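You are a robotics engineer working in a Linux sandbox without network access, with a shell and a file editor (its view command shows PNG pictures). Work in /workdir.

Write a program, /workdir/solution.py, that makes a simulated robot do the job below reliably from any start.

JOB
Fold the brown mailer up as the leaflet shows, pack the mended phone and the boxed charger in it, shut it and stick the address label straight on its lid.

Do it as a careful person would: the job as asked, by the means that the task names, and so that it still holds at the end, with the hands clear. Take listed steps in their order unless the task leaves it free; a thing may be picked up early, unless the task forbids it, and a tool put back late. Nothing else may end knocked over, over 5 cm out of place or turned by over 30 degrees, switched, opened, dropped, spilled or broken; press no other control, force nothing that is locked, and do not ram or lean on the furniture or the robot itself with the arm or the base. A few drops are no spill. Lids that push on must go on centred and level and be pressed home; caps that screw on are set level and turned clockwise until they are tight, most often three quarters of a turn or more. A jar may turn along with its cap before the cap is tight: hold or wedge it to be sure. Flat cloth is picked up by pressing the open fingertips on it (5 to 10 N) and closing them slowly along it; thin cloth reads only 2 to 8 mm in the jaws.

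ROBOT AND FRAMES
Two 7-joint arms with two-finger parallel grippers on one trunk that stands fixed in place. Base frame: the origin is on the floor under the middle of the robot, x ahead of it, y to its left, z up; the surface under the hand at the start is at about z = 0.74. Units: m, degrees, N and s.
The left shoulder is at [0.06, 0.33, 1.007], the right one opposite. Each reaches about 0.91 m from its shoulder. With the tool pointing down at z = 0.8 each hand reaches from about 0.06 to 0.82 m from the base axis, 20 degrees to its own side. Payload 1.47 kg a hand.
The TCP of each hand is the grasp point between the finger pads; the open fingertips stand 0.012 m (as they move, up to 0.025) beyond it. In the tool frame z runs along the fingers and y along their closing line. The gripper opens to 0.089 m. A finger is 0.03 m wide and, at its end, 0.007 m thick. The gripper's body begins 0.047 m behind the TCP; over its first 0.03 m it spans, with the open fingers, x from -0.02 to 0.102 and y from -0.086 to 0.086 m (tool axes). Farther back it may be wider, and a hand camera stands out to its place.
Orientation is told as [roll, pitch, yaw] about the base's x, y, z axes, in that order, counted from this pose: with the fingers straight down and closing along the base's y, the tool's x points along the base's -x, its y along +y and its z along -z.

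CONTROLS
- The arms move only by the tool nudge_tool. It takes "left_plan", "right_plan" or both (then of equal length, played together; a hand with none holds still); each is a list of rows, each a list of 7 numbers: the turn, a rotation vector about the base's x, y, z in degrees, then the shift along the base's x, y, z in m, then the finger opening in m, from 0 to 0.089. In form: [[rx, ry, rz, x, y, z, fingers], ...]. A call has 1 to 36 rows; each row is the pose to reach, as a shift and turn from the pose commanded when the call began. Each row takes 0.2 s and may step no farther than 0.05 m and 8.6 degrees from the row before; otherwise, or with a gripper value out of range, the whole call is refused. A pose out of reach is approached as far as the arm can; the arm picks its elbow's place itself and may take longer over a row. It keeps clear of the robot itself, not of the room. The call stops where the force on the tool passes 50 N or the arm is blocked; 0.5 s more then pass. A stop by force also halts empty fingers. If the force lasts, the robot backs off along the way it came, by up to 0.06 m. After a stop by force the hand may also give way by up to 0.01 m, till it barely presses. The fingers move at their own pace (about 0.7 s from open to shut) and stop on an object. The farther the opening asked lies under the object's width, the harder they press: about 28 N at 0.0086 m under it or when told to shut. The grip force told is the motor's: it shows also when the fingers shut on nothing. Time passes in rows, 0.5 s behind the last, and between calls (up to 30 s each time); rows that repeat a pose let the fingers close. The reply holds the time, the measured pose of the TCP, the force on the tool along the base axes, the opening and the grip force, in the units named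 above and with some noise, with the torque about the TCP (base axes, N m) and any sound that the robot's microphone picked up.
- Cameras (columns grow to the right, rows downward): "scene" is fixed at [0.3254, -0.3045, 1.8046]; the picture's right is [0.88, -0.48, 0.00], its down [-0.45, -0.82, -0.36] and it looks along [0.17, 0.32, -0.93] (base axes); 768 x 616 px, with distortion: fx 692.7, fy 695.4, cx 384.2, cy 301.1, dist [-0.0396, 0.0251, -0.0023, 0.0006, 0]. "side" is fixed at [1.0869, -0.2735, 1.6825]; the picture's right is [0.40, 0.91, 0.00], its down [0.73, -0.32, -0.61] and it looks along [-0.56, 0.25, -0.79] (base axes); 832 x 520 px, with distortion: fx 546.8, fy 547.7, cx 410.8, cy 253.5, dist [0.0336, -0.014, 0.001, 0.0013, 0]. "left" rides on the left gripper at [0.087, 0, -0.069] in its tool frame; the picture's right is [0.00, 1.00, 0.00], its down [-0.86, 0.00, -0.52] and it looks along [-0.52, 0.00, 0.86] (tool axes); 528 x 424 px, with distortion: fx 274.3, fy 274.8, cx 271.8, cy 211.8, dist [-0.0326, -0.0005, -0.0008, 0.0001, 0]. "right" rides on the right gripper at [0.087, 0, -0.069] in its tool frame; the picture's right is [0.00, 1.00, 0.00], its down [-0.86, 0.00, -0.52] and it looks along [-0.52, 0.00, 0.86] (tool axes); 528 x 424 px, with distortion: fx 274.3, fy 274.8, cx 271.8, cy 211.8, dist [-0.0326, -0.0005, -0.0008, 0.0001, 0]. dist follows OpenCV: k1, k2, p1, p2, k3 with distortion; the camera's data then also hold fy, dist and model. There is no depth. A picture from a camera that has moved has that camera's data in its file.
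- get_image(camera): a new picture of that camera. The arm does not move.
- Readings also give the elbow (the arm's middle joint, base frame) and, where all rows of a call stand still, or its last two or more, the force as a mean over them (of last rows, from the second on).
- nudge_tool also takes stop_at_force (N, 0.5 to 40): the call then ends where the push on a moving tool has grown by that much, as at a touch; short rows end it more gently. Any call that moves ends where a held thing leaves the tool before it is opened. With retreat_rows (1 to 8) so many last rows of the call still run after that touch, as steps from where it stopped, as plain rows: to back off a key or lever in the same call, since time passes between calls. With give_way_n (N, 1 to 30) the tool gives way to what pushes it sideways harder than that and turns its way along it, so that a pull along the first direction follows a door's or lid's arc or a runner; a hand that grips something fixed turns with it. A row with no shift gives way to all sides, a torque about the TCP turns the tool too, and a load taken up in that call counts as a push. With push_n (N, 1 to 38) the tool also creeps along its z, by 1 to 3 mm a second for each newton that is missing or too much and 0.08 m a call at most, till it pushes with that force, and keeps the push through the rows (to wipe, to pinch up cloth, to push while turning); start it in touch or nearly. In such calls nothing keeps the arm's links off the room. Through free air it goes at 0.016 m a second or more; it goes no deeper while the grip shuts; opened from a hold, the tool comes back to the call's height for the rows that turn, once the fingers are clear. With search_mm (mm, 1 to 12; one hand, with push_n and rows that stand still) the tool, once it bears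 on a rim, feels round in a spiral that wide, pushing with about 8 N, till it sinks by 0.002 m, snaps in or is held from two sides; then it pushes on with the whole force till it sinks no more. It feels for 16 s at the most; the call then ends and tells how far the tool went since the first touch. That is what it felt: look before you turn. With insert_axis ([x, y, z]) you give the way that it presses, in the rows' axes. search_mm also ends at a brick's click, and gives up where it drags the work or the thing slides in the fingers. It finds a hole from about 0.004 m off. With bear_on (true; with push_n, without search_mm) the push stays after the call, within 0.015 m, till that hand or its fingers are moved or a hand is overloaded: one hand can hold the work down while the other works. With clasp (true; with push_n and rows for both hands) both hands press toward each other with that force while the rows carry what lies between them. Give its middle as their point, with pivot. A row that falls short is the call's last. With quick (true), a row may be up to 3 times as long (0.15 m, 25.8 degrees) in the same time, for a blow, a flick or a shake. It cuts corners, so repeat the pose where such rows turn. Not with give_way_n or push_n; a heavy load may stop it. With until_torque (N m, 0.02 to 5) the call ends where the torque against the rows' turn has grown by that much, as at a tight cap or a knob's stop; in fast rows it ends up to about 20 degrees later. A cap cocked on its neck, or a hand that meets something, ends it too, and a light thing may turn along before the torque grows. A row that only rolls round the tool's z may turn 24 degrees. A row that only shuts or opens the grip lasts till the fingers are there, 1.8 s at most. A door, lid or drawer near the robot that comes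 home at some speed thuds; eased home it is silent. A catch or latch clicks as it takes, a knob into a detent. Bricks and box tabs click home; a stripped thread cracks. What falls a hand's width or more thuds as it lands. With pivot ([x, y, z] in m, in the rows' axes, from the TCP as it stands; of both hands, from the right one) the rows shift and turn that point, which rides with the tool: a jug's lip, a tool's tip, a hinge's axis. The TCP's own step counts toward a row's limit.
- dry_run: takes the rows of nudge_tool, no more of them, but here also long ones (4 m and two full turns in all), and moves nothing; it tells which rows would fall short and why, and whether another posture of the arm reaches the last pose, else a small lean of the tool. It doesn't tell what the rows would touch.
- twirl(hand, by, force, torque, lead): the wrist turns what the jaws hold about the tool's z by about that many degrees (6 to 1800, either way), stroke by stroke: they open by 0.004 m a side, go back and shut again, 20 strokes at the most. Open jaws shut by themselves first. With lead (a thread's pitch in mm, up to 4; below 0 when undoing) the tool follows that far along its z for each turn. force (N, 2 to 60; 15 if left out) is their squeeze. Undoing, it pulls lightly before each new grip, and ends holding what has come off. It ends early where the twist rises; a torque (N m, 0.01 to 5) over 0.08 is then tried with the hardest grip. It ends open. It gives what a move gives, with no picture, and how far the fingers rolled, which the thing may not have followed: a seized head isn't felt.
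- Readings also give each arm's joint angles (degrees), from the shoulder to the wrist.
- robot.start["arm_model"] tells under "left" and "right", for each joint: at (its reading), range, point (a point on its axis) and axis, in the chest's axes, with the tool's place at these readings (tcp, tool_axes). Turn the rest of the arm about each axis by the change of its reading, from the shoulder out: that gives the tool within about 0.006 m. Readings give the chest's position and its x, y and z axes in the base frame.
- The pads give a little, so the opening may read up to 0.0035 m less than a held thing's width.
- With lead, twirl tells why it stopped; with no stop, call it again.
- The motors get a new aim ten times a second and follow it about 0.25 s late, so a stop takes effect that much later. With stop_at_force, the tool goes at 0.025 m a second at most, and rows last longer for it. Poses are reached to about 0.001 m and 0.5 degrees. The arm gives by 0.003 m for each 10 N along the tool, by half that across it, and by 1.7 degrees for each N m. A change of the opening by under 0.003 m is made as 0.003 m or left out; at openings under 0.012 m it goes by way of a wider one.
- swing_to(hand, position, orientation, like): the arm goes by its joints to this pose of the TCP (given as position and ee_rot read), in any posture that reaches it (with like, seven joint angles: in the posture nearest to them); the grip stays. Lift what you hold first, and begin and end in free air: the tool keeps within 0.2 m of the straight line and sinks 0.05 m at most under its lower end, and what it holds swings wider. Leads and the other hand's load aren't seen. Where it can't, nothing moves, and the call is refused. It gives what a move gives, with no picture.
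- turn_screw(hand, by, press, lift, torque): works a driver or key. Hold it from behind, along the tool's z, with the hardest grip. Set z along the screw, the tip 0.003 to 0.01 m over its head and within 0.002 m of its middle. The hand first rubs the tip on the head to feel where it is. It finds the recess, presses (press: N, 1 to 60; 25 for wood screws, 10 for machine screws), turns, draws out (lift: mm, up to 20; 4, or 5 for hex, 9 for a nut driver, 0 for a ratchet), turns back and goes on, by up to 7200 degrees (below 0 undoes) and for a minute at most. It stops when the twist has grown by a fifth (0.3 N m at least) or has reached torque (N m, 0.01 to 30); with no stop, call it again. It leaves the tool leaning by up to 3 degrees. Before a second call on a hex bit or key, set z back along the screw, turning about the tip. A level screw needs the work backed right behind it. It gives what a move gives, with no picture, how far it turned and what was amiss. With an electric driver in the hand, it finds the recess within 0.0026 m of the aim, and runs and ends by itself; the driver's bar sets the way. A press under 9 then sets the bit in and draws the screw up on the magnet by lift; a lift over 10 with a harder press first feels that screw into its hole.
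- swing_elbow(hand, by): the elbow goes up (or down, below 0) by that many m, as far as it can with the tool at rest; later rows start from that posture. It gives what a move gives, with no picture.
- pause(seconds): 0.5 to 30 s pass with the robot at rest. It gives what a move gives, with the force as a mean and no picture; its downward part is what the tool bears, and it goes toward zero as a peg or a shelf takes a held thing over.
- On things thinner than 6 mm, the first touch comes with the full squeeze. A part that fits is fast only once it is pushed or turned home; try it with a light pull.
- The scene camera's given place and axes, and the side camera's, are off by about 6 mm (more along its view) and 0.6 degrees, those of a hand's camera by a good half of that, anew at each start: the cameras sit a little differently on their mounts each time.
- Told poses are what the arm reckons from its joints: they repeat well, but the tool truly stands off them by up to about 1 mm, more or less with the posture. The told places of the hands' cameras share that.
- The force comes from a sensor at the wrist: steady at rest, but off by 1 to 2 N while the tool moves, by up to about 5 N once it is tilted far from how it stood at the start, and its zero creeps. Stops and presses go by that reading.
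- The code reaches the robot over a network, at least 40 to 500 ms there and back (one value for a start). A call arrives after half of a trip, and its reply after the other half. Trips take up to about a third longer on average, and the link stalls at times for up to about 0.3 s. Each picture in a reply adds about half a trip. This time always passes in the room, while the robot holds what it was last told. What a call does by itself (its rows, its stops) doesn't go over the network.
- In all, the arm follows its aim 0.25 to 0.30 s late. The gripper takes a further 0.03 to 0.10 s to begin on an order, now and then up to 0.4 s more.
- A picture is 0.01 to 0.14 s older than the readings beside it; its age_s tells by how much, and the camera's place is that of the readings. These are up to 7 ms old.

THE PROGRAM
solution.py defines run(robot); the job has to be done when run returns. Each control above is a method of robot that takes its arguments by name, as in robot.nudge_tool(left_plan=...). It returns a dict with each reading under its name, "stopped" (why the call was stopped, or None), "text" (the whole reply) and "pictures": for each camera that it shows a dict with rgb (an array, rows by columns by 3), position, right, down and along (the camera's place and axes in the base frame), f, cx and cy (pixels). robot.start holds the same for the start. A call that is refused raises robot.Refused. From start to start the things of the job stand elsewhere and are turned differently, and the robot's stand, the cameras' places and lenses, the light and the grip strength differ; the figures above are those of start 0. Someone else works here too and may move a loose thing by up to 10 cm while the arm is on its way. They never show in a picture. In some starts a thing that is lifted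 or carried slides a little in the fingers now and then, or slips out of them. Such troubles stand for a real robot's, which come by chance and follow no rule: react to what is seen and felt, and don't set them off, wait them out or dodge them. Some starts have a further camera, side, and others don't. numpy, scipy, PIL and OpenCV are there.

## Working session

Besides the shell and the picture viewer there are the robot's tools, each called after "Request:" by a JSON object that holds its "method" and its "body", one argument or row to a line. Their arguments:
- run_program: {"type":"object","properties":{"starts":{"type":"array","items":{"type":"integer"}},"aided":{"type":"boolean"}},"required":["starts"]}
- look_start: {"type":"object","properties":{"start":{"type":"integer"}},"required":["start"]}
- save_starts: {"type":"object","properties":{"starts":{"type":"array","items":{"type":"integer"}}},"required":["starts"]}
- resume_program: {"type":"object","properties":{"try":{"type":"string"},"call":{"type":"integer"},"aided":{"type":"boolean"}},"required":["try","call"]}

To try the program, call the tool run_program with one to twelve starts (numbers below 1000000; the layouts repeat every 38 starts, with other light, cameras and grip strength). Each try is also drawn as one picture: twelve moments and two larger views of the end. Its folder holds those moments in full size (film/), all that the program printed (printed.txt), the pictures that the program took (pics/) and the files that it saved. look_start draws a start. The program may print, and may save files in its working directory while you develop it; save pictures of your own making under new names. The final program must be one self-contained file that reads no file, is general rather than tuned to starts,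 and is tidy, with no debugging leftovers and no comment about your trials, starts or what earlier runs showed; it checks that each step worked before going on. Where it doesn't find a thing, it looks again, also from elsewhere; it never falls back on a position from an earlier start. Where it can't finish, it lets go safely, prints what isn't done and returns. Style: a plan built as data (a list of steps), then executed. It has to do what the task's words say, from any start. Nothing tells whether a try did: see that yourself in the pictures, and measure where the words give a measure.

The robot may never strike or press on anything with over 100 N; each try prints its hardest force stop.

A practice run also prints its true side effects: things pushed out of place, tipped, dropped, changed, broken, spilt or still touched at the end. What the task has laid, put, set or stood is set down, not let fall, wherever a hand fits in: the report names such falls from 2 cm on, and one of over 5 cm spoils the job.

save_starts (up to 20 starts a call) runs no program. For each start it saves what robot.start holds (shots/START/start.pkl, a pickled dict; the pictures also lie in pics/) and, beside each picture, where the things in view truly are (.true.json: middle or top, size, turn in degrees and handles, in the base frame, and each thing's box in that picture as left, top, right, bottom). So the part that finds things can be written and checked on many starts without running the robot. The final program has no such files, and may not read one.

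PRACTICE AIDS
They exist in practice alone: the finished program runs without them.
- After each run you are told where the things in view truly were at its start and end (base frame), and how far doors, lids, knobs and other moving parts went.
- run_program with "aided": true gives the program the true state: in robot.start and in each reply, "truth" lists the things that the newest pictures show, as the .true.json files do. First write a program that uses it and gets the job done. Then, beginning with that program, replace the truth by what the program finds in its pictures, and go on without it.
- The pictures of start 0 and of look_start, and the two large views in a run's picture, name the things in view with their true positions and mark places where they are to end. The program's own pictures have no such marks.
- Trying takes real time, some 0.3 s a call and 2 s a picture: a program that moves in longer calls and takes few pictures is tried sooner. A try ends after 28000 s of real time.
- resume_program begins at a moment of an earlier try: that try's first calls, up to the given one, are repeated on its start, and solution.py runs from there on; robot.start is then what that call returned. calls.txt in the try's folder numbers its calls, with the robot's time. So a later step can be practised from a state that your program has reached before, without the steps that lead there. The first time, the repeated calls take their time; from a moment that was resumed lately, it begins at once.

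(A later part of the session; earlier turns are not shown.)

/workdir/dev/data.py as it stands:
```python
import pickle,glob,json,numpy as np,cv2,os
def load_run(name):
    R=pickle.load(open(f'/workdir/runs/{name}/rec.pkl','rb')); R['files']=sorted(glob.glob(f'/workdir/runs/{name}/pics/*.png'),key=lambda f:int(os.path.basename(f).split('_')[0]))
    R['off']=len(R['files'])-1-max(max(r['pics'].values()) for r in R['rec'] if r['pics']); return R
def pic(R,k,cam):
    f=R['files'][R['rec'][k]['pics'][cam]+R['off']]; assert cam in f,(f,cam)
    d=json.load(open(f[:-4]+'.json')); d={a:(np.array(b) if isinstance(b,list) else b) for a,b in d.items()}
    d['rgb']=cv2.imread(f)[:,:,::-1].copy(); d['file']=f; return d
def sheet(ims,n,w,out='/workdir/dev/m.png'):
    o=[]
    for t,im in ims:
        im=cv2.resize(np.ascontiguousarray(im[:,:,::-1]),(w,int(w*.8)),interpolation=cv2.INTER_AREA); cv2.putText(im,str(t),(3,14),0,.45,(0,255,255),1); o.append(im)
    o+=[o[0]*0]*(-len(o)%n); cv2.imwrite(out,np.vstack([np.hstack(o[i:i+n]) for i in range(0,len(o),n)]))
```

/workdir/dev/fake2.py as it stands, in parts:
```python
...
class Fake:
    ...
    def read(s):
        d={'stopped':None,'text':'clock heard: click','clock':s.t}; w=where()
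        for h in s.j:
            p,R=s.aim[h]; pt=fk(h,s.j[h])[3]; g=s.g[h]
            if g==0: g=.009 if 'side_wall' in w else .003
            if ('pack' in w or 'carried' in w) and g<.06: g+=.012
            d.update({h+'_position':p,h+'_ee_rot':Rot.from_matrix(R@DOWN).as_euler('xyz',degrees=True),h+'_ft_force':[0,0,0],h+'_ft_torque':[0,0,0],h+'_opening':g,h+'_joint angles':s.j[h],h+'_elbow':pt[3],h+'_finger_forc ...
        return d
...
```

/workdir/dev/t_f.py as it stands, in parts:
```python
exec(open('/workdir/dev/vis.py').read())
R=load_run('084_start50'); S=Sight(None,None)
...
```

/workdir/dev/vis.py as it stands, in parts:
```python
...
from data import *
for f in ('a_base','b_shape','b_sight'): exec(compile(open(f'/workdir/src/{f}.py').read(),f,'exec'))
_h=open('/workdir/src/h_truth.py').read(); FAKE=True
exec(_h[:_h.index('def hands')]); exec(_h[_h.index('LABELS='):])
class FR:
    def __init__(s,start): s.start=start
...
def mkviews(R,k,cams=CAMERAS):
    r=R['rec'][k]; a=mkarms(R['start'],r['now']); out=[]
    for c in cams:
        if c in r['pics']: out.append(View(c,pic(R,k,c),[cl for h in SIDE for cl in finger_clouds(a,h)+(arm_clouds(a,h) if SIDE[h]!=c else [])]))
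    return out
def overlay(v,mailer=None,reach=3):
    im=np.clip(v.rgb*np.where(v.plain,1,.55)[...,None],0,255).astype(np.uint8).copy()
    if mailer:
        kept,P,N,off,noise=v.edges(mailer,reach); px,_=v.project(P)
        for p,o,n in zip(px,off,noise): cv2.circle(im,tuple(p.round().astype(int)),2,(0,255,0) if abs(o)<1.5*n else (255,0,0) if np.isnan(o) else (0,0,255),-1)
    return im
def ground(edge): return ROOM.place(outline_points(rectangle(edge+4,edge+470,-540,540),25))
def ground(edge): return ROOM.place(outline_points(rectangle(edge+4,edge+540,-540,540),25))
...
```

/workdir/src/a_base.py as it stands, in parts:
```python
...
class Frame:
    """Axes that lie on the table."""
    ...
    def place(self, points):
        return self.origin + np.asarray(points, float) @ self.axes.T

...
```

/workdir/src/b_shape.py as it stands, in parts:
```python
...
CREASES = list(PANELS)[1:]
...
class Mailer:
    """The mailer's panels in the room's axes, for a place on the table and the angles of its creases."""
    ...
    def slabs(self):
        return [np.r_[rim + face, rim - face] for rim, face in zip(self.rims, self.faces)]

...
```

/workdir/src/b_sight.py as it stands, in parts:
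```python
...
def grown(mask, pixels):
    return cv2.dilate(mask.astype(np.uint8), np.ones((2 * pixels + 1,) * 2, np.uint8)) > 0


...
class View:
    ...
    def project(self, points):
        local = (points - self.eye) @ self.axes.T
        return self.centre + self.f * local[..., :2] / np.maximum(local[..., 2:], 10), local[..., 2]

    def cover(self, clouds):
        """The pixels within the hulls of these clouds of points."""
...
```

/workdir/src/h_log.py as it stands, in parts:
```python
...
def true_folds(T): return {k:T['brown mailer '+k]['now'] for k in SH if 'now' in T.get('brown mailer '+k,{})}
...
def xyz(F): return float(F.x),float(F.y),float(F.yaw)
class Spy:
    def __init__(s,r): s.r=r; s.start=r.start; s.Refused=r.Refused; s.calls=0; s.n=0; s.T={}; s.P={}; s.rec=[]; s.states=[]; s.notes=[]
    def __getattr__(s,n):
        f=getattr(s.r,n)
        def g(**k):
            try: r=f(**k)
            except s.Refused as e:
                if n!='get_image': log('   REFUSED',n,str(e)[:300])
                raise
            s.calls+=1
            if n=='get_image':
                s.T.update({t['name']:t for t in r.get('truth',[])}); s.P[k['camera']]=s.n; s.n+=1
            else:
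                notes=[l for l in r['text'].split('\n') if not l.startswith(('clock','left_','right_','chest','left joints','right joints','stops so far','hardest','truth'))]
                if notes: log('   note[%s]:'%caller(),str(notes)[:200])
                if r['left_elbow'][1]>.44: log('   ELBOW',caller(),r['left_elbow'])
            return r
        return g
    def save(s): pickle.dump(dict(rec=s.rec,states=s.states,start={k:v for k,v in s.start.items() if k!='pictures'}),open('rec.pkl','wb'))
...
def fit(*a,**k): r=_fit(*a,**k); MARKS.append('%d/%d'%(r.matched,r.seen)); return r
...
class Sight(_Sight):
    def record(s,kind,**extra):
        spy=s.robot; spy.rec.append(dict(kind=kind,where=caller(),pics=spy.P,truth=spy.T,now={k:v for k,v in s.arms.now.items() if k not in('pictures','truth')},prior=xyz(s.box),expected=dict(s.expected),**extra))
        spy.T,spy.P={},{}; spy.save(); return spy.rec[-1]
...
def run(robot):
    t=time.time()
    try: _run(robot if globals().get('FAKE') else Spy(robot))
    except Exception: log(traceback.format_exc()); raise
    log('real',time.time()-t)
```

```bash
cd /workdir; sed -n 326,338p runs/086_start43/calls.txt | tr '\n' ';'; echo; grep -n '==' runs/086_start54/log.txt | tail -7; sed -n '/fold the left wing/,/fold the right wing/p' runs/086_start54/log.txt runs/086_start50/log.txt runs/086_start43/log.txt runs/086_start58/log.txt | cut -c1-330
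cat > dev/show.py <<'EOF'
import sys; sys.path.insert(0,'/workdir/dev')
from data import *
ims=[]
for a in sys.argv[1:]:
    if '_start' in a: R=load_run(a); run=a; continue
    k,_,cs=a.partition(':'); k=int(k)
    for c in R['rec'][k]['pics']:
        if not cs or (c[0] if c!='side' else 'd') in cs: ims.append((f'{run[-7:]} {k} {c}',pic(R,k,c)['rgb']))
sheet(ims,3,528)
EOF
python3 dev/show.py 086_start43 45 46 086_start58 56
```

```text
326 469.8 s nudge_tool;327 469.9 s get_image;328 469.9 s get_image;329 470.0 s get_image;330 473.3 s nudge_tool;331 476.4 s nudge_tool;332 478.4 s nudge_tool;333 481.0 s nudge_tool;334 482.6 s nudge_tool;335 482.7 s get_image;336 482.8 s get_image;337 482.9 s get_image;338 483.7 s nudge_tool;
77:== set the box where there is room @303
81:== fold the left wing @325
85:== fold the right wing @344
89:== fold the tuck flap @366
91:== pack the phone @376
95:== pack the phone @390
99:== pack the phone @401
== fold the left wing @325
 46  484s track [take_front_wall] 352/358  498 -23 0.0 e(-0.3 -1.0 0.1) rfe=89 lbe=89 lo=90 lt=90 li=90 ro=90 rt=93 ri=87  | l -10 199 200 F-0 -0 -0 o25.9 | r -10 -200 200 F0 0 0 o0.0
 47  490s track [take_front_wall] 207/246  498 -22 0.1 e(-0.3 0.4 0.1) TILT2 F=89 B=89 lfe=89 rfe=89 lo=90 lt=89 li=90 ro=90 rt=93 ri=87  | l -10 197 200 F0 -0 -0 o25.9 | r -53 -59 37 F-1 -0 8 o2.8
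 48  505s track [] 229/269  499 -24 0.0 e(-0.3 0.2 0.2) TILT2 F=89 B=90 lfe=89 rfe=89 li=91 ro=90 rt=92 ri=88 lw=92  | l -2 173 200 F1 -0 1 o41.6 | r -53 -59 36 F-0 -1 7 o2.8
== fold the right wing @344
== fold the left wing @301
 42  595s track [take_front_wall] 266/287  544 -25 0.3 e(-0.1 -0.1 -0.1) F=89 rfe=89 lo=90 lt=91 li=88 ro=90 rt=92 ri=87  | l -10 200 199 F0 -0 1 o25.9 | r -11 -199 200 F-0 -1 0 o0.0
 43  604s track [take_front_wall] 311/331  544 -25 0.2 e(-1.2 0.5 0.0) TILT2 F=89 B=90 lfe=89 rfe=89 lo=90 lt=91 li=88 ro=90 rt=92 ri=87  | l -9 200 199 F0 -1 1 o25.9 | r -52 -58 37 F-2 -2 8 o2.8
 44  620s track [] 320/361  546 -26 0.0 e(-0.4 0.6 0.3) TILT3 F=90 B=91 lfe=89 rfe=89 li=89 ro=90 rt=92 ri=87 lw=35/93  | l -2 171 200 F0 0 1 o39.5 | r -53 -58 36 F-1 -2 8 o2.8
== fold the right wing @320
== fold the left wing @318
 44  464s track [take_front_wall] 331/351  504 -25 0.0 e(-0.1 0.1 0.3) F=89 rfe=89 lo=90 lt=91 li=88 ro=90 rt=93 ri=86  | l -9 200 200 F-0 -0 -0 o26.1 | r -9 -200 200 F0 -0 0 o0.0
 45  470s track [take_front_wall] 264/335 264/335  506 -24 0.4 e(-0.7 1.2 -0.0) TILT2 F=89 B=89 lfe=89 rfe=89 lo=90 lt=91 li=88 ro=90 rt=93 ri=86  | l -11 198 200 F0 0 -0 o26.1 | r -52 -60 36 F-2 -1 8 o2.7
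 46  483s track [] 290/354  508 -24 0.0 e(-0.4 1.7 0.6) TILT3 F=90 B=91 lfe=89 rfe=90 li=89 ro=90 rt=93 ri=87 lw=32/94  | l -1 171 200 F0 -0 -0 o39.8 | r -53 -60 36 F0 -1 6 o2.7
== fold the right wing @337
== fold the left wing @353
 50  558s track [take_front_wall] 390/396  499 -25 0.3 e(0.9 -0.5 0.0) lo=90 lt=93 li=86 ro=90 rt=91 ri=88  | l -10 200 200 F0 -0 0 o26.0 | r -10 -200 200 F-0 -0 0 o0.0
 51  564s track [take_front_wall] 227/247  499 -24 0.2 e(0.3 0.5 0.0) TILT2 F=89 B=89 lfe=89 rfe=89 rbe=89 lo=90 lt=93 li=86 ro=90 rt=91 ri=89  | l -10 198 200 F0 -0 -0 o26.0 | r -53 -59 37 F-2 -2 8 o2.9
 52  579s track [] 239/276  500 -24 0.0 e(-0.6 0.3 0.6) TILT2 F=89 B=90 lfe=89 rfe=89 rbe=89 li=87 ro=90 rt=90 ri=90 lw=93  | l -0 170 200 F0 -0 -0 o39.3 | r -54 -59 37 F-1 -1 7 o2.9
== fold the right wing @372
```

View /workdir/dev/m.png

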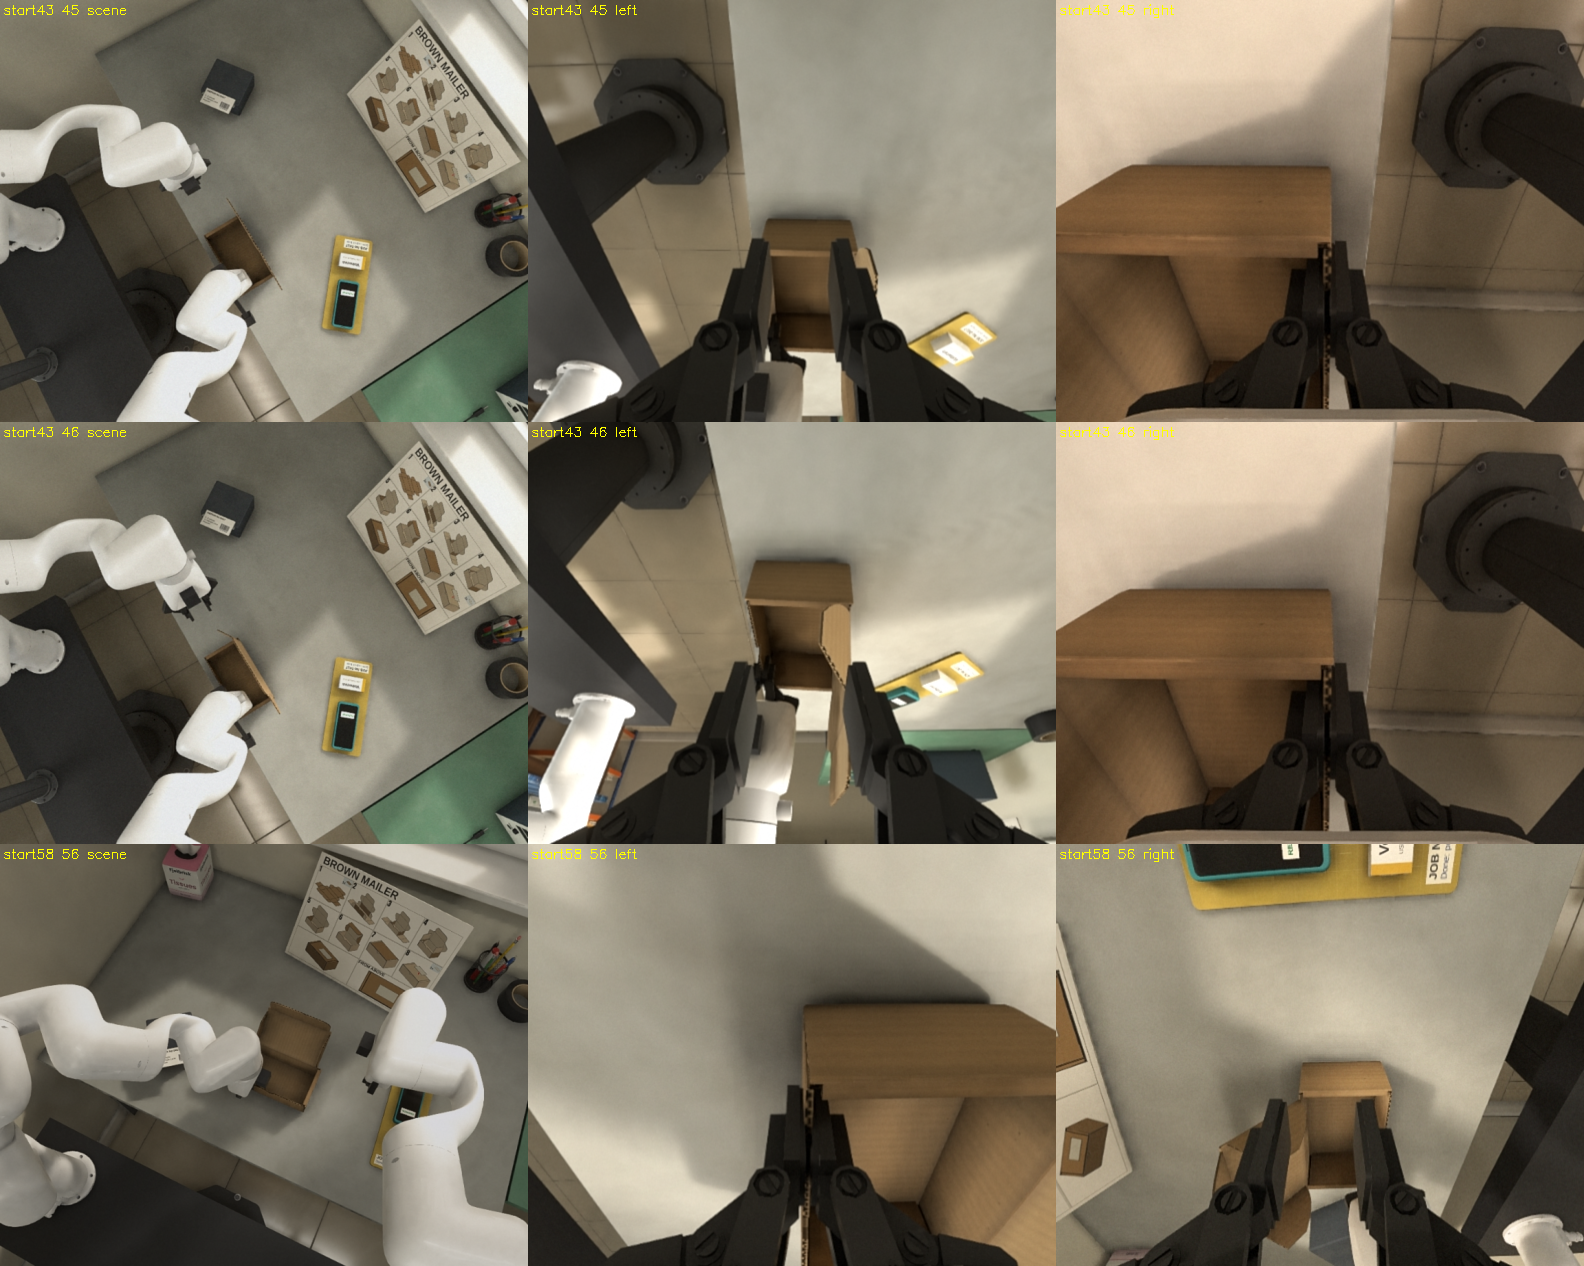

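```bash
cd /workdir; cat > dev/v2.py <<'EOF'
import sys,time; sys.path.insert(0,'/workdir/dev')
from data import *
for f in ('a_base','b_shape','b_sight'): exec(compile(open(f'/workdir/src/{f}.py').read(),f,'exec'))
_h=open('/workdir/src/h_log.py').read(); FAKE=True
exec(_h[:_h.index('class Spy')])
_v=open('/workdir/dev/vis.py').read(); exec(_v[_v.index('class FR'):_v.index('def ground')])
def restored(R,k):
    st=R['states'][1]; S=Sight(None,None); S.errors=np.array(st['errors']); S.table={c:np.array(v,np.float32) for c,v in st['table'].items()}; S.edge=st['edge']
    S.places={n:Frame(*v) for n,v in st['places'].items()}; r=R['rec'][k]; S.box=Frame(*r['prior']); S.expected=dict(r['expected']); S.pictures=lambda:mkviews(R,k); return S
def truefolds(R,k):
    TF=dict.fromkeys(CREASES,0)
    for r in R['rec'][:k+1]: TF.update(true_folds(r['truth']))
    return TF
def diffim(view,frame,folds):
    pixel = np.linalg.norm(frame.place(50 * Z) - view.eye) / view.f
    mask, margin = view.cover(Mailer(frame, folds).slabs()), 1 + round(2.5 / pixel)
    im=overlay(view,Mailer(frame,folds)); im[view.plain & (view.card > 0.7) & ~grown(mask, margin)]=(255,0,255); im[view.plain&(view.card < 0.3) & ~grown(~mask, margin)]=(0,255,255); return im
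EOF
cat > dev/t_o.py <<'EOF'
exec(open('/workdir/dev/v2.py').read())
ims=[]
for run,k in (('086_start58',56),('086_start50',58),('086_start50',21)):
    R=load_run(run); S=restored(R,k); V=S.read(mkviews(R,k)); hoped={**S.expected,**R['rec'][k]['folds']}; f=fit(V,S.box,hoped,S.errors)
    for v in V:
        im=diffim(v,f.frame,hoped)
        if v.camera=='scene': c=v.project(f.frame.origin)[0].astype(int); im=im[max(0,c[1]-120):c[1]+120,max(0,c[0]-150):c[0]+150]
        ims.append((f'{run[-7:]} {k}',im))
sheet(ims,3,528)
EOF
python3 dev/t_o.py
```

```text
(no output)
```

View /workdir/dev/m.png

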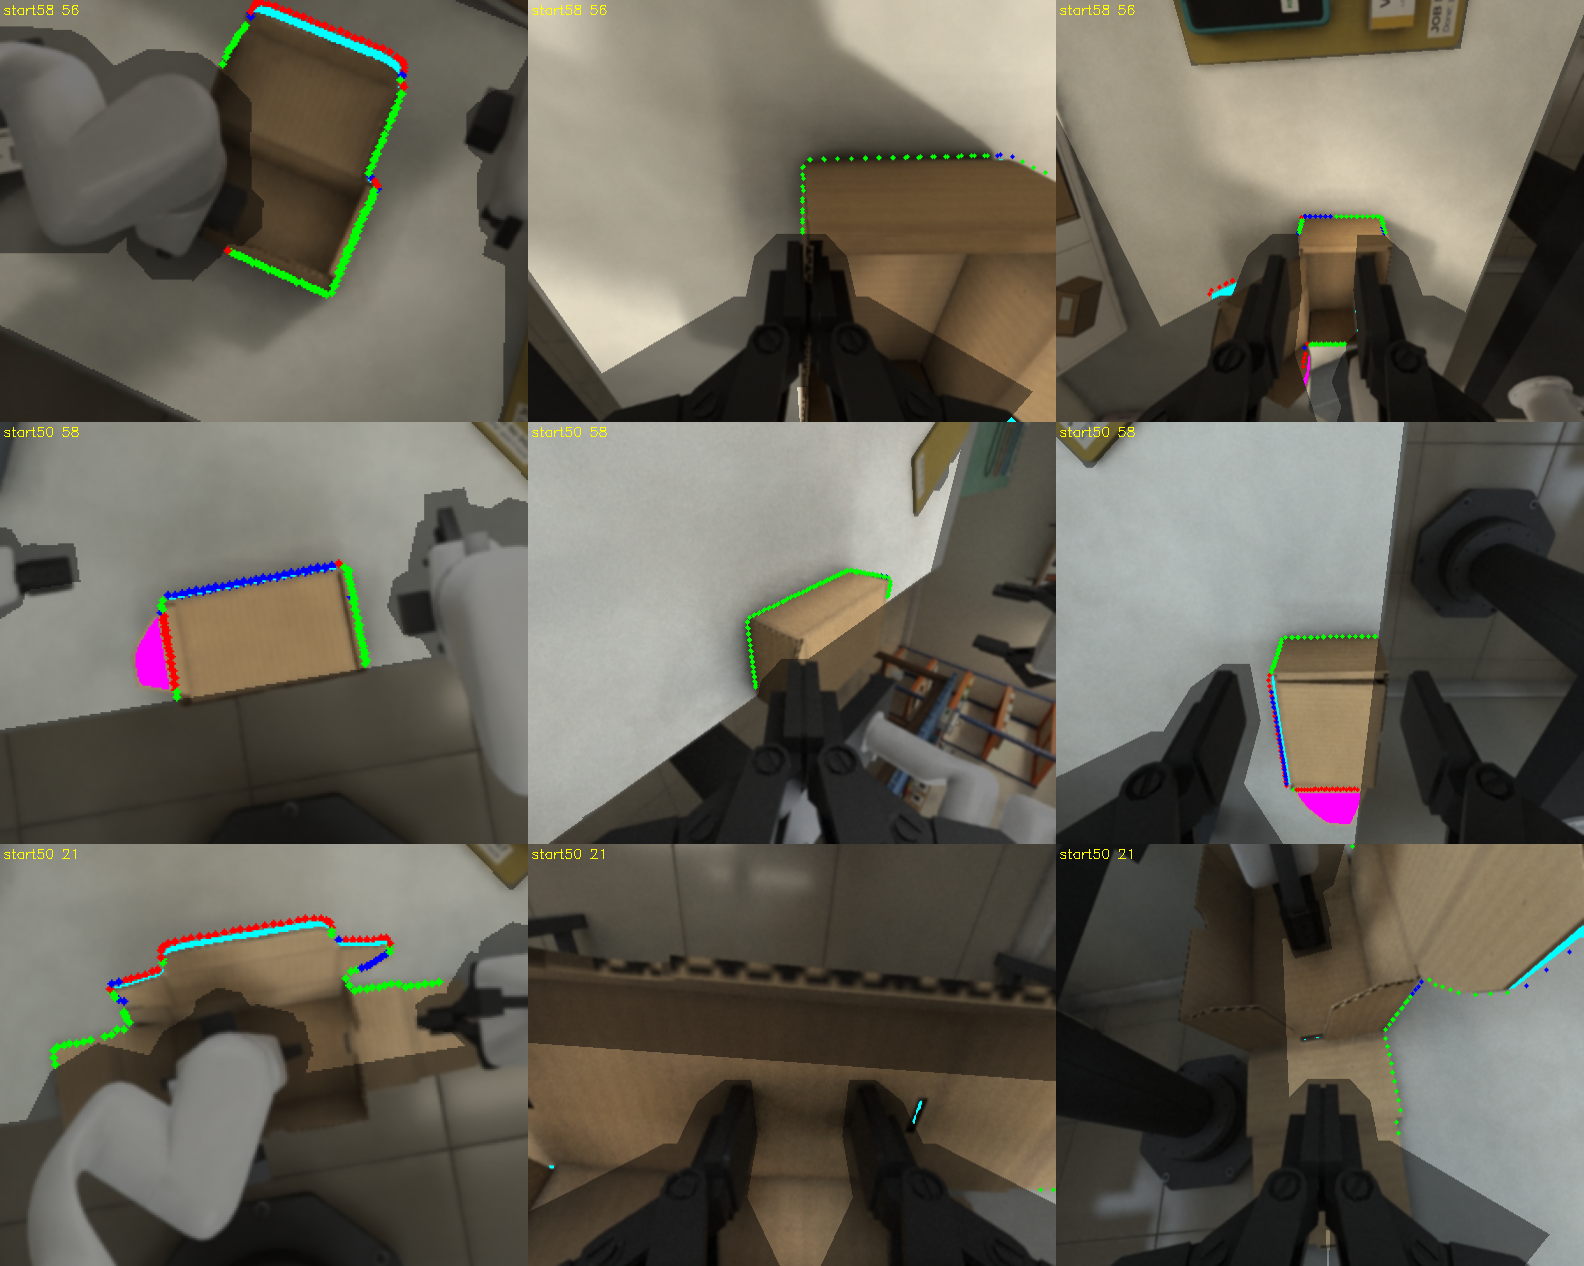

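```bash
cd /workdir; wc -l src/*.py; cat src/a_base.py
```

```text
  318 src/a_base.py
  114 src/b_shape.py
  330 src/b_sight.py
  851 src/c_steps.py
    7 src/h_cfg.py
  100 src/h_log.py
   17 src/h_res.py
   94 src/h_truth.py
 1831 total
"""Fold a card mailer, pack a phone and a charger in it, shut it and stick a label on its lid.

The job is the list PLAN at the end of the file.  Lengths are in mm, angles in degrees, forces in N.
The mailer's own axes are u (from the front wall to the lid), v (to the left) and z (up from the table).
"""
import itertools
import re
from collections import namedtuple
from contextlib import suppress
from functools import partial

import cv2
import numpy as np
from scipy import ndimage
from scipy.spatial.transform import Rotation

TABLE = 740.0
LEFT, RIGHT = 1, -1
SIDE = {LEFT: 'left', RIGHT: 'right'}
RIGHT_SHOULDER = 60, -330
Z = np.array([0.0, 0.0, 1.0])
DOWN = np.diag([-1.0, 1.0, -1.0])


class Trouble(Exception):
    """A step cannot go on as planned."""


# ---------------------------------------------------------------- geometry
# A hand's pose is the vector [x, y, z of the fingertips, yaw, lean toward x, lean toward y, opening].

def cosd(angle):
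    return np.cos(np.radians(angle))


def sind(angle):
    return np.sin(np.radians(angle))


def wrap(angle, period=360):
    return (angle + period / 2) % period - period / 2


def rot(axis, angle):
    return Rotation.from_rotvec(np.asarray(axis, float) * np.radians(angle)).as_matrix()


def turn_between(start, end):
    return np.degrees(Rotation.from_matrix(end @ start.T).as_rotvec())


def finger_length(opening):
    """How far the fingertips stand beyond the TCP."""
    return np.interp(opening, [0, 4, 15, 30, 50, 70, 89], [24.1, 24.5, 25.2, 24.8, 22.9, 18.7, 12.3])


def attitude(pose):
    return rot([-pose[5], pose[4], 0], 1) @ rot(Z, pose[3]) @ DOWN


def tcp(pose):
    axes = attitude(pose)
    return pose[:3] - axes[:, 2] * finger_length(pose[6]), axes


def pose_like(pose, tip, axes):
    """The pose with this tip and these tool axes, and with the opening and nearly the yaw of the given one."""
    back = -axes[:, 2]
    lean = back[:2] / max(np.hypot(*back[:2]), 1e-9) * np.degrees(np.arccos(np.clip(back[2], -1, 1)))
    spin = rot([-lean[1], lean[0], 0], -1) @ axes @ DOWN
    yaw = pose[3] + wrap(np.degrees(np.arctan2(spin[1, 0], spin[0, 0])) - pose[3])
    return np.array([*tip, yaw, *lean, pose[6]])


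def shifted(pose, by):
    return np.r_[pose[:3] + by, pose[3:]]


def raised(pose, by):
    return shifted(pose, by * Z)


def at_height(pose, z):
    return raised(pose, TABLE + z - pose[2])


def opened(pose, opening):
    """Another opening with the fingertips kept in place."""
    return np.r_[pose[:6], opening]


def gripped(pose, opening):
    """Another opening with the wrist kept in place, for fingers that stop on a thing."""
    growth = finger_length(opening) - finger_length(pose[6])
    return opened(shifted(pose, attitude(pose)[:, 2] * growth), opening)


def resting(pose, z):
    """The pose at the height where its lowest fingertip corner is at z."""
    corners = np.array([(x, y * (pose[6] / 2 + 6.5), 0) for x in (-15, 15) for y in (-1, 1)])
    return at_height(pose, z - (corners @ attitude(pose).T)[:, 2].min())


def arc(centre, radius, angles, sign=1, gap=0):
    """Points beside a panel that swings up about a crease; at angle 0 the panel lies along sign."""
    return [(centre[0] + sign * (radius * cosd(a) + gap * sind(a)), centre[1] + radius * sind(a) - gap * cosd(a))
            for a in angles]


class Frame:
    """Axes that lie on the table."""

    def __init__(self, x, y, yaw):
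        self.x, self.y, self.yaw = x, y, yaw
        self.origin, self.axes = np.array([x, y, TABLE]), rot(Z, yaw)

    def place(self, points):
        return self.origin + np.asarray(points, float) @ self.axes.T

    def local(self, points):
        return (np.asarray(points, float) - self.origin) @ self.axes

    def toward(self, other, share):
        return Frame(*(self.origin + share * (other.origin - self.origin))[:2], self.yaw + share * (other.yaw - self.yaw))

    def distance(self, other):
        """How far a point 130 mm from the middle lies off, at about the most."""
        return max(np.linalg.norm(other.origin - self.origin), 2.3 * abs(wrap(other.yaw - self.yaw)))

    def carrying(self, pose, goal):
        """Where a hand's pose goes when it rides with these axes to the goal."""
        return pose_like(pose, goal.place(self.local(pose[:3])), goal.axes @ self.axes.T @ attitude(pose))

    def pose(self, hand, at, yaw=180, lean=(0, 0), opening=0, point=(0, 0, 0)):
        """The pose that puts a point of the fingertips at a place; given for the left, mirrored for the right hand."""
        mirror = np.array([1, hand, 1])
        lean = self.axes[:2, :2] @ (mirror[:2] * lean)
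        pose = np.array([0, 0, 0, 180 + hand * (yaw - 180) + self.yaw, *lean, opening], float)
        return shifted(pose, self.place(mirror * at) - attitude(pose) @ (mirror * point))


ROOM = Frame(0, 0, 0)


# ---------------------------------------------------------------- arms

class Arms:
    """Moves both hands through poses and keeps the newest readings."""

    def __init__(self, robot):
        self.robot, self.now, self.clicks = robot, robot.start, 0
        self.pose, self.aim = {}, {}
        for hand in SIDE:
            opening = min(self.opening(hand), 89)
            self.pose[hand] = np.array([0, 0, 0, 180, 0, 0, opening if opening > 4 else 0], float)
            self.sync(hand)

    def measured(self, hand):
        turn = Rotation.from_euler('xyz', self.now[SIDE[hand] + '_ee_rot'], degrees=True)
        return 1000 * np.array(self.now[SIDE[hand] + '_position']), turn.as_matrix() @ DOWN

    def opening(self, hand):
        return 1000 * self.now[SIDE[hand] + '_opening']

    def force(self, hand):
        return np.array(self.now[SIDE[hand] + '_ft_force'])

    def joints(self, hand):
        return np.array(self.now[SIDE[hand] + '_joint angles'], float)

    def sync(self, hand):
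        """Take the measured pose as the commanded one."""
        place, axes = self.aim[hand] = self.measured(hand)
        self.pose[hand] = pose_like(self.pose[hand], place + axes[:, 2] * finger_length(self.pose[hand][6]), axes)

    def rows(self, ways, step, turn):
        """Cut the ways of one or both hands into rows of at most this step and turn."""
        rows, last = [], {hand: self.pose[hand] for hand in ways}
        for i in range(max(map(len, ways.values()))):
            goal = {hand: way[min(i, len(way) - 1)] for hand, way in ways.items()}
            need = max(max(np.linalg.norm(tcp(goal[h])[0] - tcp(last[h])[0]) / step,
                           np.linalg.norm(goal[h][3:6] - last[h][3:6]) / turn) for h in ways)
            count = max(1, int(np.ceil(need - 1e-6)))
            rows += [{h: last[h] + (goal[h] - last[h]) * k / count for h in ways} for k in range(1, count + 1)]
            last = goal
        return rows

    def plan_row(self, hand, pose):
        place, axes = tcp(pose)
        return [*turn_between(self.aim[hand][1], axes).tolist(), *((place - self.aim[hand][0]) / 1000).tolist(),
                float(np.clip(pose[6], 0, 89)) / 1000]

    def move(self, ways, step=40, turn=7.5, dwell=0, loaded=False, **options):
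        """Go through the poses {hand: [pose, ...]}.  Tells whether the end was reached without an asked-for stop."""
        rows = self.rows(ways, step, turn)
        rows += rows[-1:] * dwell
        setbacks = 0
        while rows:
            far = [any(np.linalg.norm(turn_between(self.aim[h][1], attitude(row[h]))) > 170 for h in ways)
                   for row in rows[:36]]
            part = rows[:far.index(True)] if any(far) else rows[:36]
            plans = {SIDE[h] + '_plan': [self.plan_row(h, row[h]) for row in part] for h in ways}
            self.now = self.robot.nudge_tool(**plans, **options)
            self.clicks += 'heard: click' in self.now['text']
            short = re.search(r'out of reach.*', self.now['text'])
            why = self.now['stopped'] or (short and short.group())
            for hand in ways:
                self.pose[hand], self.aim[hand] = part[-1][hand], tcp(part[-1][hand])
                if why or 'push_n' in options:
                    self.sync(hand)
            if not why:
                rows = rows[len(part):]
                continue
            if 'as was asked' in why:
                return False
            setbacks += 1
            if setbacks > 6 or not ('out of reach' in why or 'left the tool' in why and not loaded):
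                raise Trouble(why)
            rest = rows[int(re.search(r'row (\d+)', why).group(1)) - ('left the tool' in why):]
            rows = self.rows({h: [row[h] for row in rest] for h in ways}, step, turn) if rest else []
        return True

    def go(self, hand, *way, **options):
        return self.move({hand: way}, **options)

    def settle(self, hand, *way, **options):
        """Move, come to rest and count from the measured pose."""
        self.go(hand, *way, dwell=1, **options)
        self.sync(hand)

    def bear(self, hand, force):
        """Press straight down and keep pressing."""
        self.go(hand, self.pose[hand], dwell=4, push_n=force, bear_on=True, insert_axis=[0, 0, -1])

    def press(self, hand, pose, force):
        self.settle(hand, raised(pose, 20), raised(pose, 3))
        self.bear(hand, force / 2)
        self.bear(hand, force)

    def lift(self, hand, by=25):
        self.settle(hand, raised(self.pose[hand], by), step=15)

    def chain(self, hand, joints):
        """The TCP, the tool's axes, and each joint's axis and place at these joint angles."""
        model = self.robot.start['arm_model'][SIDE[hand]]
        turn, shift, axes, points = np.eye(3), 1000 * np.array(self.robot.start['chest position']), [], []
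        for axis, point, zero, angle in zip(np.array(model['axis']), 1000 * np.array(model['point']), model['at'], joints):
            axes.append(turn @ axis)
            points.append(turn @ point + shift)
            own = rot(axis / np.linalg.norm(axis), angle - zero)
            turn, shift = turn @ own, shift + turn @ (point - own @ point)
        return (turn @ model['tcp'] * 1000 + shift, turn @ np.array(model['tool_axes']).T,
                np.array(axes), np.array(points))

    def solve(self, hand, pose, joints):
        """Joint angles near the given ones that reach the pose with the third joint kept, and the miss."""
        place, axes = tcp(pose)
        joints, free = np.array(joints, float), [0, 1, 3, 4, 5, 6]
        for _ in range(60):
            at, tool, hinges, points = self.chain(hand, joints)
            miss = np.r_[place - at, 200 * np.radians(turn_between(tool, axes))]
            if np.abs(miss).max() < 1:
                break
            slope = np.vstack([np.cross(hinges, at - points).T, 200 * hinges.T])[:, free]
            change = slope.T @ np.linalg.solve(slope @ slope.T + 100 * np.eye(6), miss)
            joints[free] += np.degrees(change) * min(1, 0.4 / np.abs(change).max())
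            joints[[4, 6]] = wrap(joints[[4, 6]])
            joints[[3, 5]] = np.clip(joints[[3, 5]], (20, 2 if joints[5] > 0 else -95), 178)
        return joints, np.abs(miss).max()

    def posture(self, hand, pose):
        """The elbow-up posture for a pose with the least twisted forearm."""
        found = [self.solve(hand, pose, [20, 10, 0, 130, twist, 50, 0]) for twist in (0, 90, -90)]
        return min(found, key=lambda f: (round(f[1] / 10), abs(f[0][4])))[0]

    def swing(self, hand, pose, posture=None):
        """Go by the joints, through free air, with the opening as it is."""
        pose = opened(pose, self.pose[hand][6])
        place, axes = tcp(pose)
        posture = self.posture(hand, pose) if posture is None else posture
        self.now = self.robot.swing_to(
            hand=SIDE[hand], position=(place / 1000).tolist(), like=posture.tolist(),
            orientation=Rotation.from_matrix(axes @ DOWN).as_euler('xyz', degrees=True).tolist())
        self.pose[hand], self.aim[hand] = pose, (place, axes)
        if self.now['stopped']:
            self.sync(hand)
            raise Trouble(self.now['stopped'])

    def travel(self, hand, pose):
        """Go through free air: straight where the hand hardly turns, else by the joints."""
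        if np.linalg.norm(pose[3:6] - self.pose[hand][3:6]) < 25:
            self.go(hand, pose)
        else:
            self.swing(hand, pose)

    def lowest(self, hand, start, end):
        """How low above the table the TCP comes between two postures."""
        return min(self.chain(hand, joints)[0][2] for joints in np.linspace(start, end, 9)) - TABLE

    def safe_postures(self, hand, way, wall):
        """The postures for the first pose from which the whole way is reached clear of limits, table and the wall at this y."""
        found = []
        for twist, bend in ((0, -50), (90, 50), (-90, 50), (170, 50), (-170, 50)):
            chain = [[20, 10, 0, 130, twist, bend, 0]]
            for pose in way:
                joints, miss = self.solve(hand, pose, chain[-1])
                points = self.chain(hand, joints)[3]
                if (miss > 1 or joints[3] > 168 or abs(joints[4]) > 168 or abs(joints[6]) > 160
                        or not 12 < abs(joints[5]) < (120 if joints[5] > 0 else 88)
                        or len(chain) > 1 and np.abs(joints - chain[-1]).max() > 60
                        or points[3:6, 1].max() > wall or points[5, 2] < TABLE + 90):
                    break
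                chain.append(joints)
            else:
                found.append(chain[1])
        return found
```

```bash
cd /workdir; cat src/b_shape.py
```

```text
# ---------------------------------------------------------------- the shapes of the things

CARD = 3.0
Panel = namedtuple('Panel', 'parent hinge toward corners')


def sided(hand, part):
    return f'{SIDE[hand]} {part}'


def both_sides(corners):
    return corners + [(u, -v) for u, v in corners[::-1]]


def rectangle(u0, u1, v0, v1):
    return [(u0, v0), (u1, v0), (u1, v1), (u0, v1)]


def outline_points(corners, spacing, z=0):
    corners = np.c_[corners, np.full(len(corners), z)]
    return np.concatenate([np.linspace(a, b, max(1, round(np.linalg.norm(b - a) / spacing)), endpoint=False)
                           for a, b in zip(corners, np.roll(corners, -1, axis=0))])


def blank_panels():
    """The panels of the flat blank: each with its parent, a point of its crease, the way it extends, and its corners."""
    panels = {
        'floor': Panel(None, (0, 0), (1, 0), rectangle(-52.5, 52.5, -94, 94)),
        'front wall': Panel('floor', (-51.5, 0), (-1, 0), rectangle(-112.5, -51.5, -90, 90)),
        'back wall': Panel('floor', (51.5, 0), (1, 0), rectangle(51.5, 112.7, -90, 90)),
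        'lid': Panel('back wall', (112.7, 0), (1, 0), rectangle(112.7, 212.7, -83, 83)),
        'tuck flap': Panel('lid', (212.7, 0), (1, 0), both_sides([(212.7, 77.5), (247, 77.5), (261, 71.5), (267, 57.5)]))}
    ear = [(54, 90), (54, 137), (95, 137), (109, 113), (110.5, 90)]
    for hand in SIDE:
        for name, parent, crease, corners in (
                ('front ear', 'front wall', 90, [(-u, v) for u, v in ear]),
                ('back ear', 'back wall', 90, ear),
                ('outer wall', 'floor', 93.3, rectangle(-53, 53, 93.3, 154.3)),
                ('wall top', sided(hand, 'outer wall'), 154.3, rectangle(-48.7, 48.7, 154.3, 161.2)),
                ('inner wall', sided(hand, 'wall top'), 161.2, [(-48.6, 161.2), (48.6, 161.2), (45.8, 220), (-45.8, 220)]),
                ('lid wing', 'lid', 82, [(114.5, 82), (121, 101), (137, 120), (157, 134), (187, 134), (206, 82)])):
            panels[sided(hand, name)] = Panel(parent, (0, hand * crease), (0, hand), [(u, hand * v) for u, v in corners])
    return panels


PANELS = blank_panels()
CREASES = list(PANELS)[1:]


def borne_by(name):
    """The panel and those that it hangs on."""
    return [name] + borne_by(PANELS[name].parent) if name else []


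class Mailer:
    """The mailer's panels in the room's axes, for a place on the table and the angles of its creases."""

    RIMS = [outline_points(panel.corners, 7, CARD / 2) for panel in PANELS.values()]
    RIDES_ON = np.repeat([[crease in borne_by(name) for crease in CREASES] for name in PANELS], list(map(len, RIMS)), axis=0)

    def __init__(self, frame, folds):
        self.frame, self.hinges, self.rims, self.faces = frame, [], [], []
        placed = {None: (frame.axes, frame.origin)}
        for (name, panel), rim in zip(PANELS.items(), self.RIMS):
            turn, shift = placed[panel.parent]
            point, axis = np.array([*panel.hinge, CARD / 2]), np.cross([*panel.toward, 0], Z)
            self.hinges.append((turn @ axis, turn @ point + shift))
            own = rot(axis, folds.get(name, 0))
            turn, shift = placed[name] = turn @ own, shift + turn @ (point - own @ point)
            self.rims.append(rim @ turn.T + shift)
            self.faces.append(turn[:, 2] * CARD / 2)

    def slabs(self):
        return [np.r_[rim + face, rim - face] for rim, face in zip(self.rims, self.faces)]

    def contours(self, eye):
        """Points along the panels' rims as seen from the eye, and the outward normals of their planes of sight."""
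        points, normals = [], []
        for rim, face in zip(self.rims, self.faces):
            along = np.roll(rim, -1, axis=0) - rim
            middles = rim + along / 2
            normal = np.cross(middles - eye, along)
            normal *= (np.sign(np.sum(normal * (middles - rim.mean(axis=0)), axis=1)) / np.linalg.norm(normal, axis=1))[:, None]
            points.append(middles + np.outer(np.sign(normal @ face), face))
            normals.append(normal)
        return np.concatenate(points), np.concatenate(normals)


# A thing's top is painted with patches (u0, u1, v0, v1, colour); colours are shares of the table's.
# It counts as seen where a picture is at least this alike.
Thing = namedtuple('Thing', 'size alike patches')
BARE, WHITE, BLACK, SLATE = (1, 1, 1), (1.45, 1.45, 1.45), (0.25, 0.25, 0.25), (0.45, 0.47, 0.5)
YELLOW, ORANGE, TEAL = (1.05, 0.9, 0.5), (1.45, 1.2, 0.6), (0.45, 0.85, 0.9)
BROWN, SHADE = (1.15, 0.93, 0.68), (0.4, 0.3, 0.2)
THINGS = {
    'phone': Thing((128, 58, 16), 0.42, [(-64, 64, -29, 29, TEAL), (-57, 58, -25, 25, BLACK), (-37, -23, -18, 18, WHITE)]),
    'charger': Thing((70, 36, 20), 0.54, [(-35, 35, -18, 18, WHITE), (-35, -26, -18, 18, ORANGE)]),
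    'board': Thing((106, 260, 6), 0.36, [(-53, 53, -130, 130, YELLOW), (-29, 29, -9, 119, BLACK),
                                         (-26, 35, -80, -44, WHITE), (-44, 26, -123, -99, WHITE)]),
    'feeder': Thing((140, 120, 75), 0.42, [(-40, 70, -60, 60, SLATE), (-70, -24, -44.5, 44.5, WHITE)]),
    'label': Thing((46, 89, 0), 0.42, [(-23, 23, -44.5, 44.5, WHITE)])}


def painted(thing, surround, scale):
    """A picture of a thing's top with a narrow border of what it lies on."""
    counts = [int((length + 14) / scale) for length in thing.size[:2]]
    u, v = ((np.arange(count) - (count - 1) / 2) * scale for count in counts)
    image = np.tile(np.float32(surround), (*counts, 1))
    for u0, u1, v0, v1, colour in thing.patches:
        share = np.outer(*(np.clip(np.minimum(t - low, high - t) / scale + 0.5, 0, 1) for t, low, high in ((u, u0, u1), (v, v0, v1))))
        image += share[..., None] * (colour - image)
    return image
```

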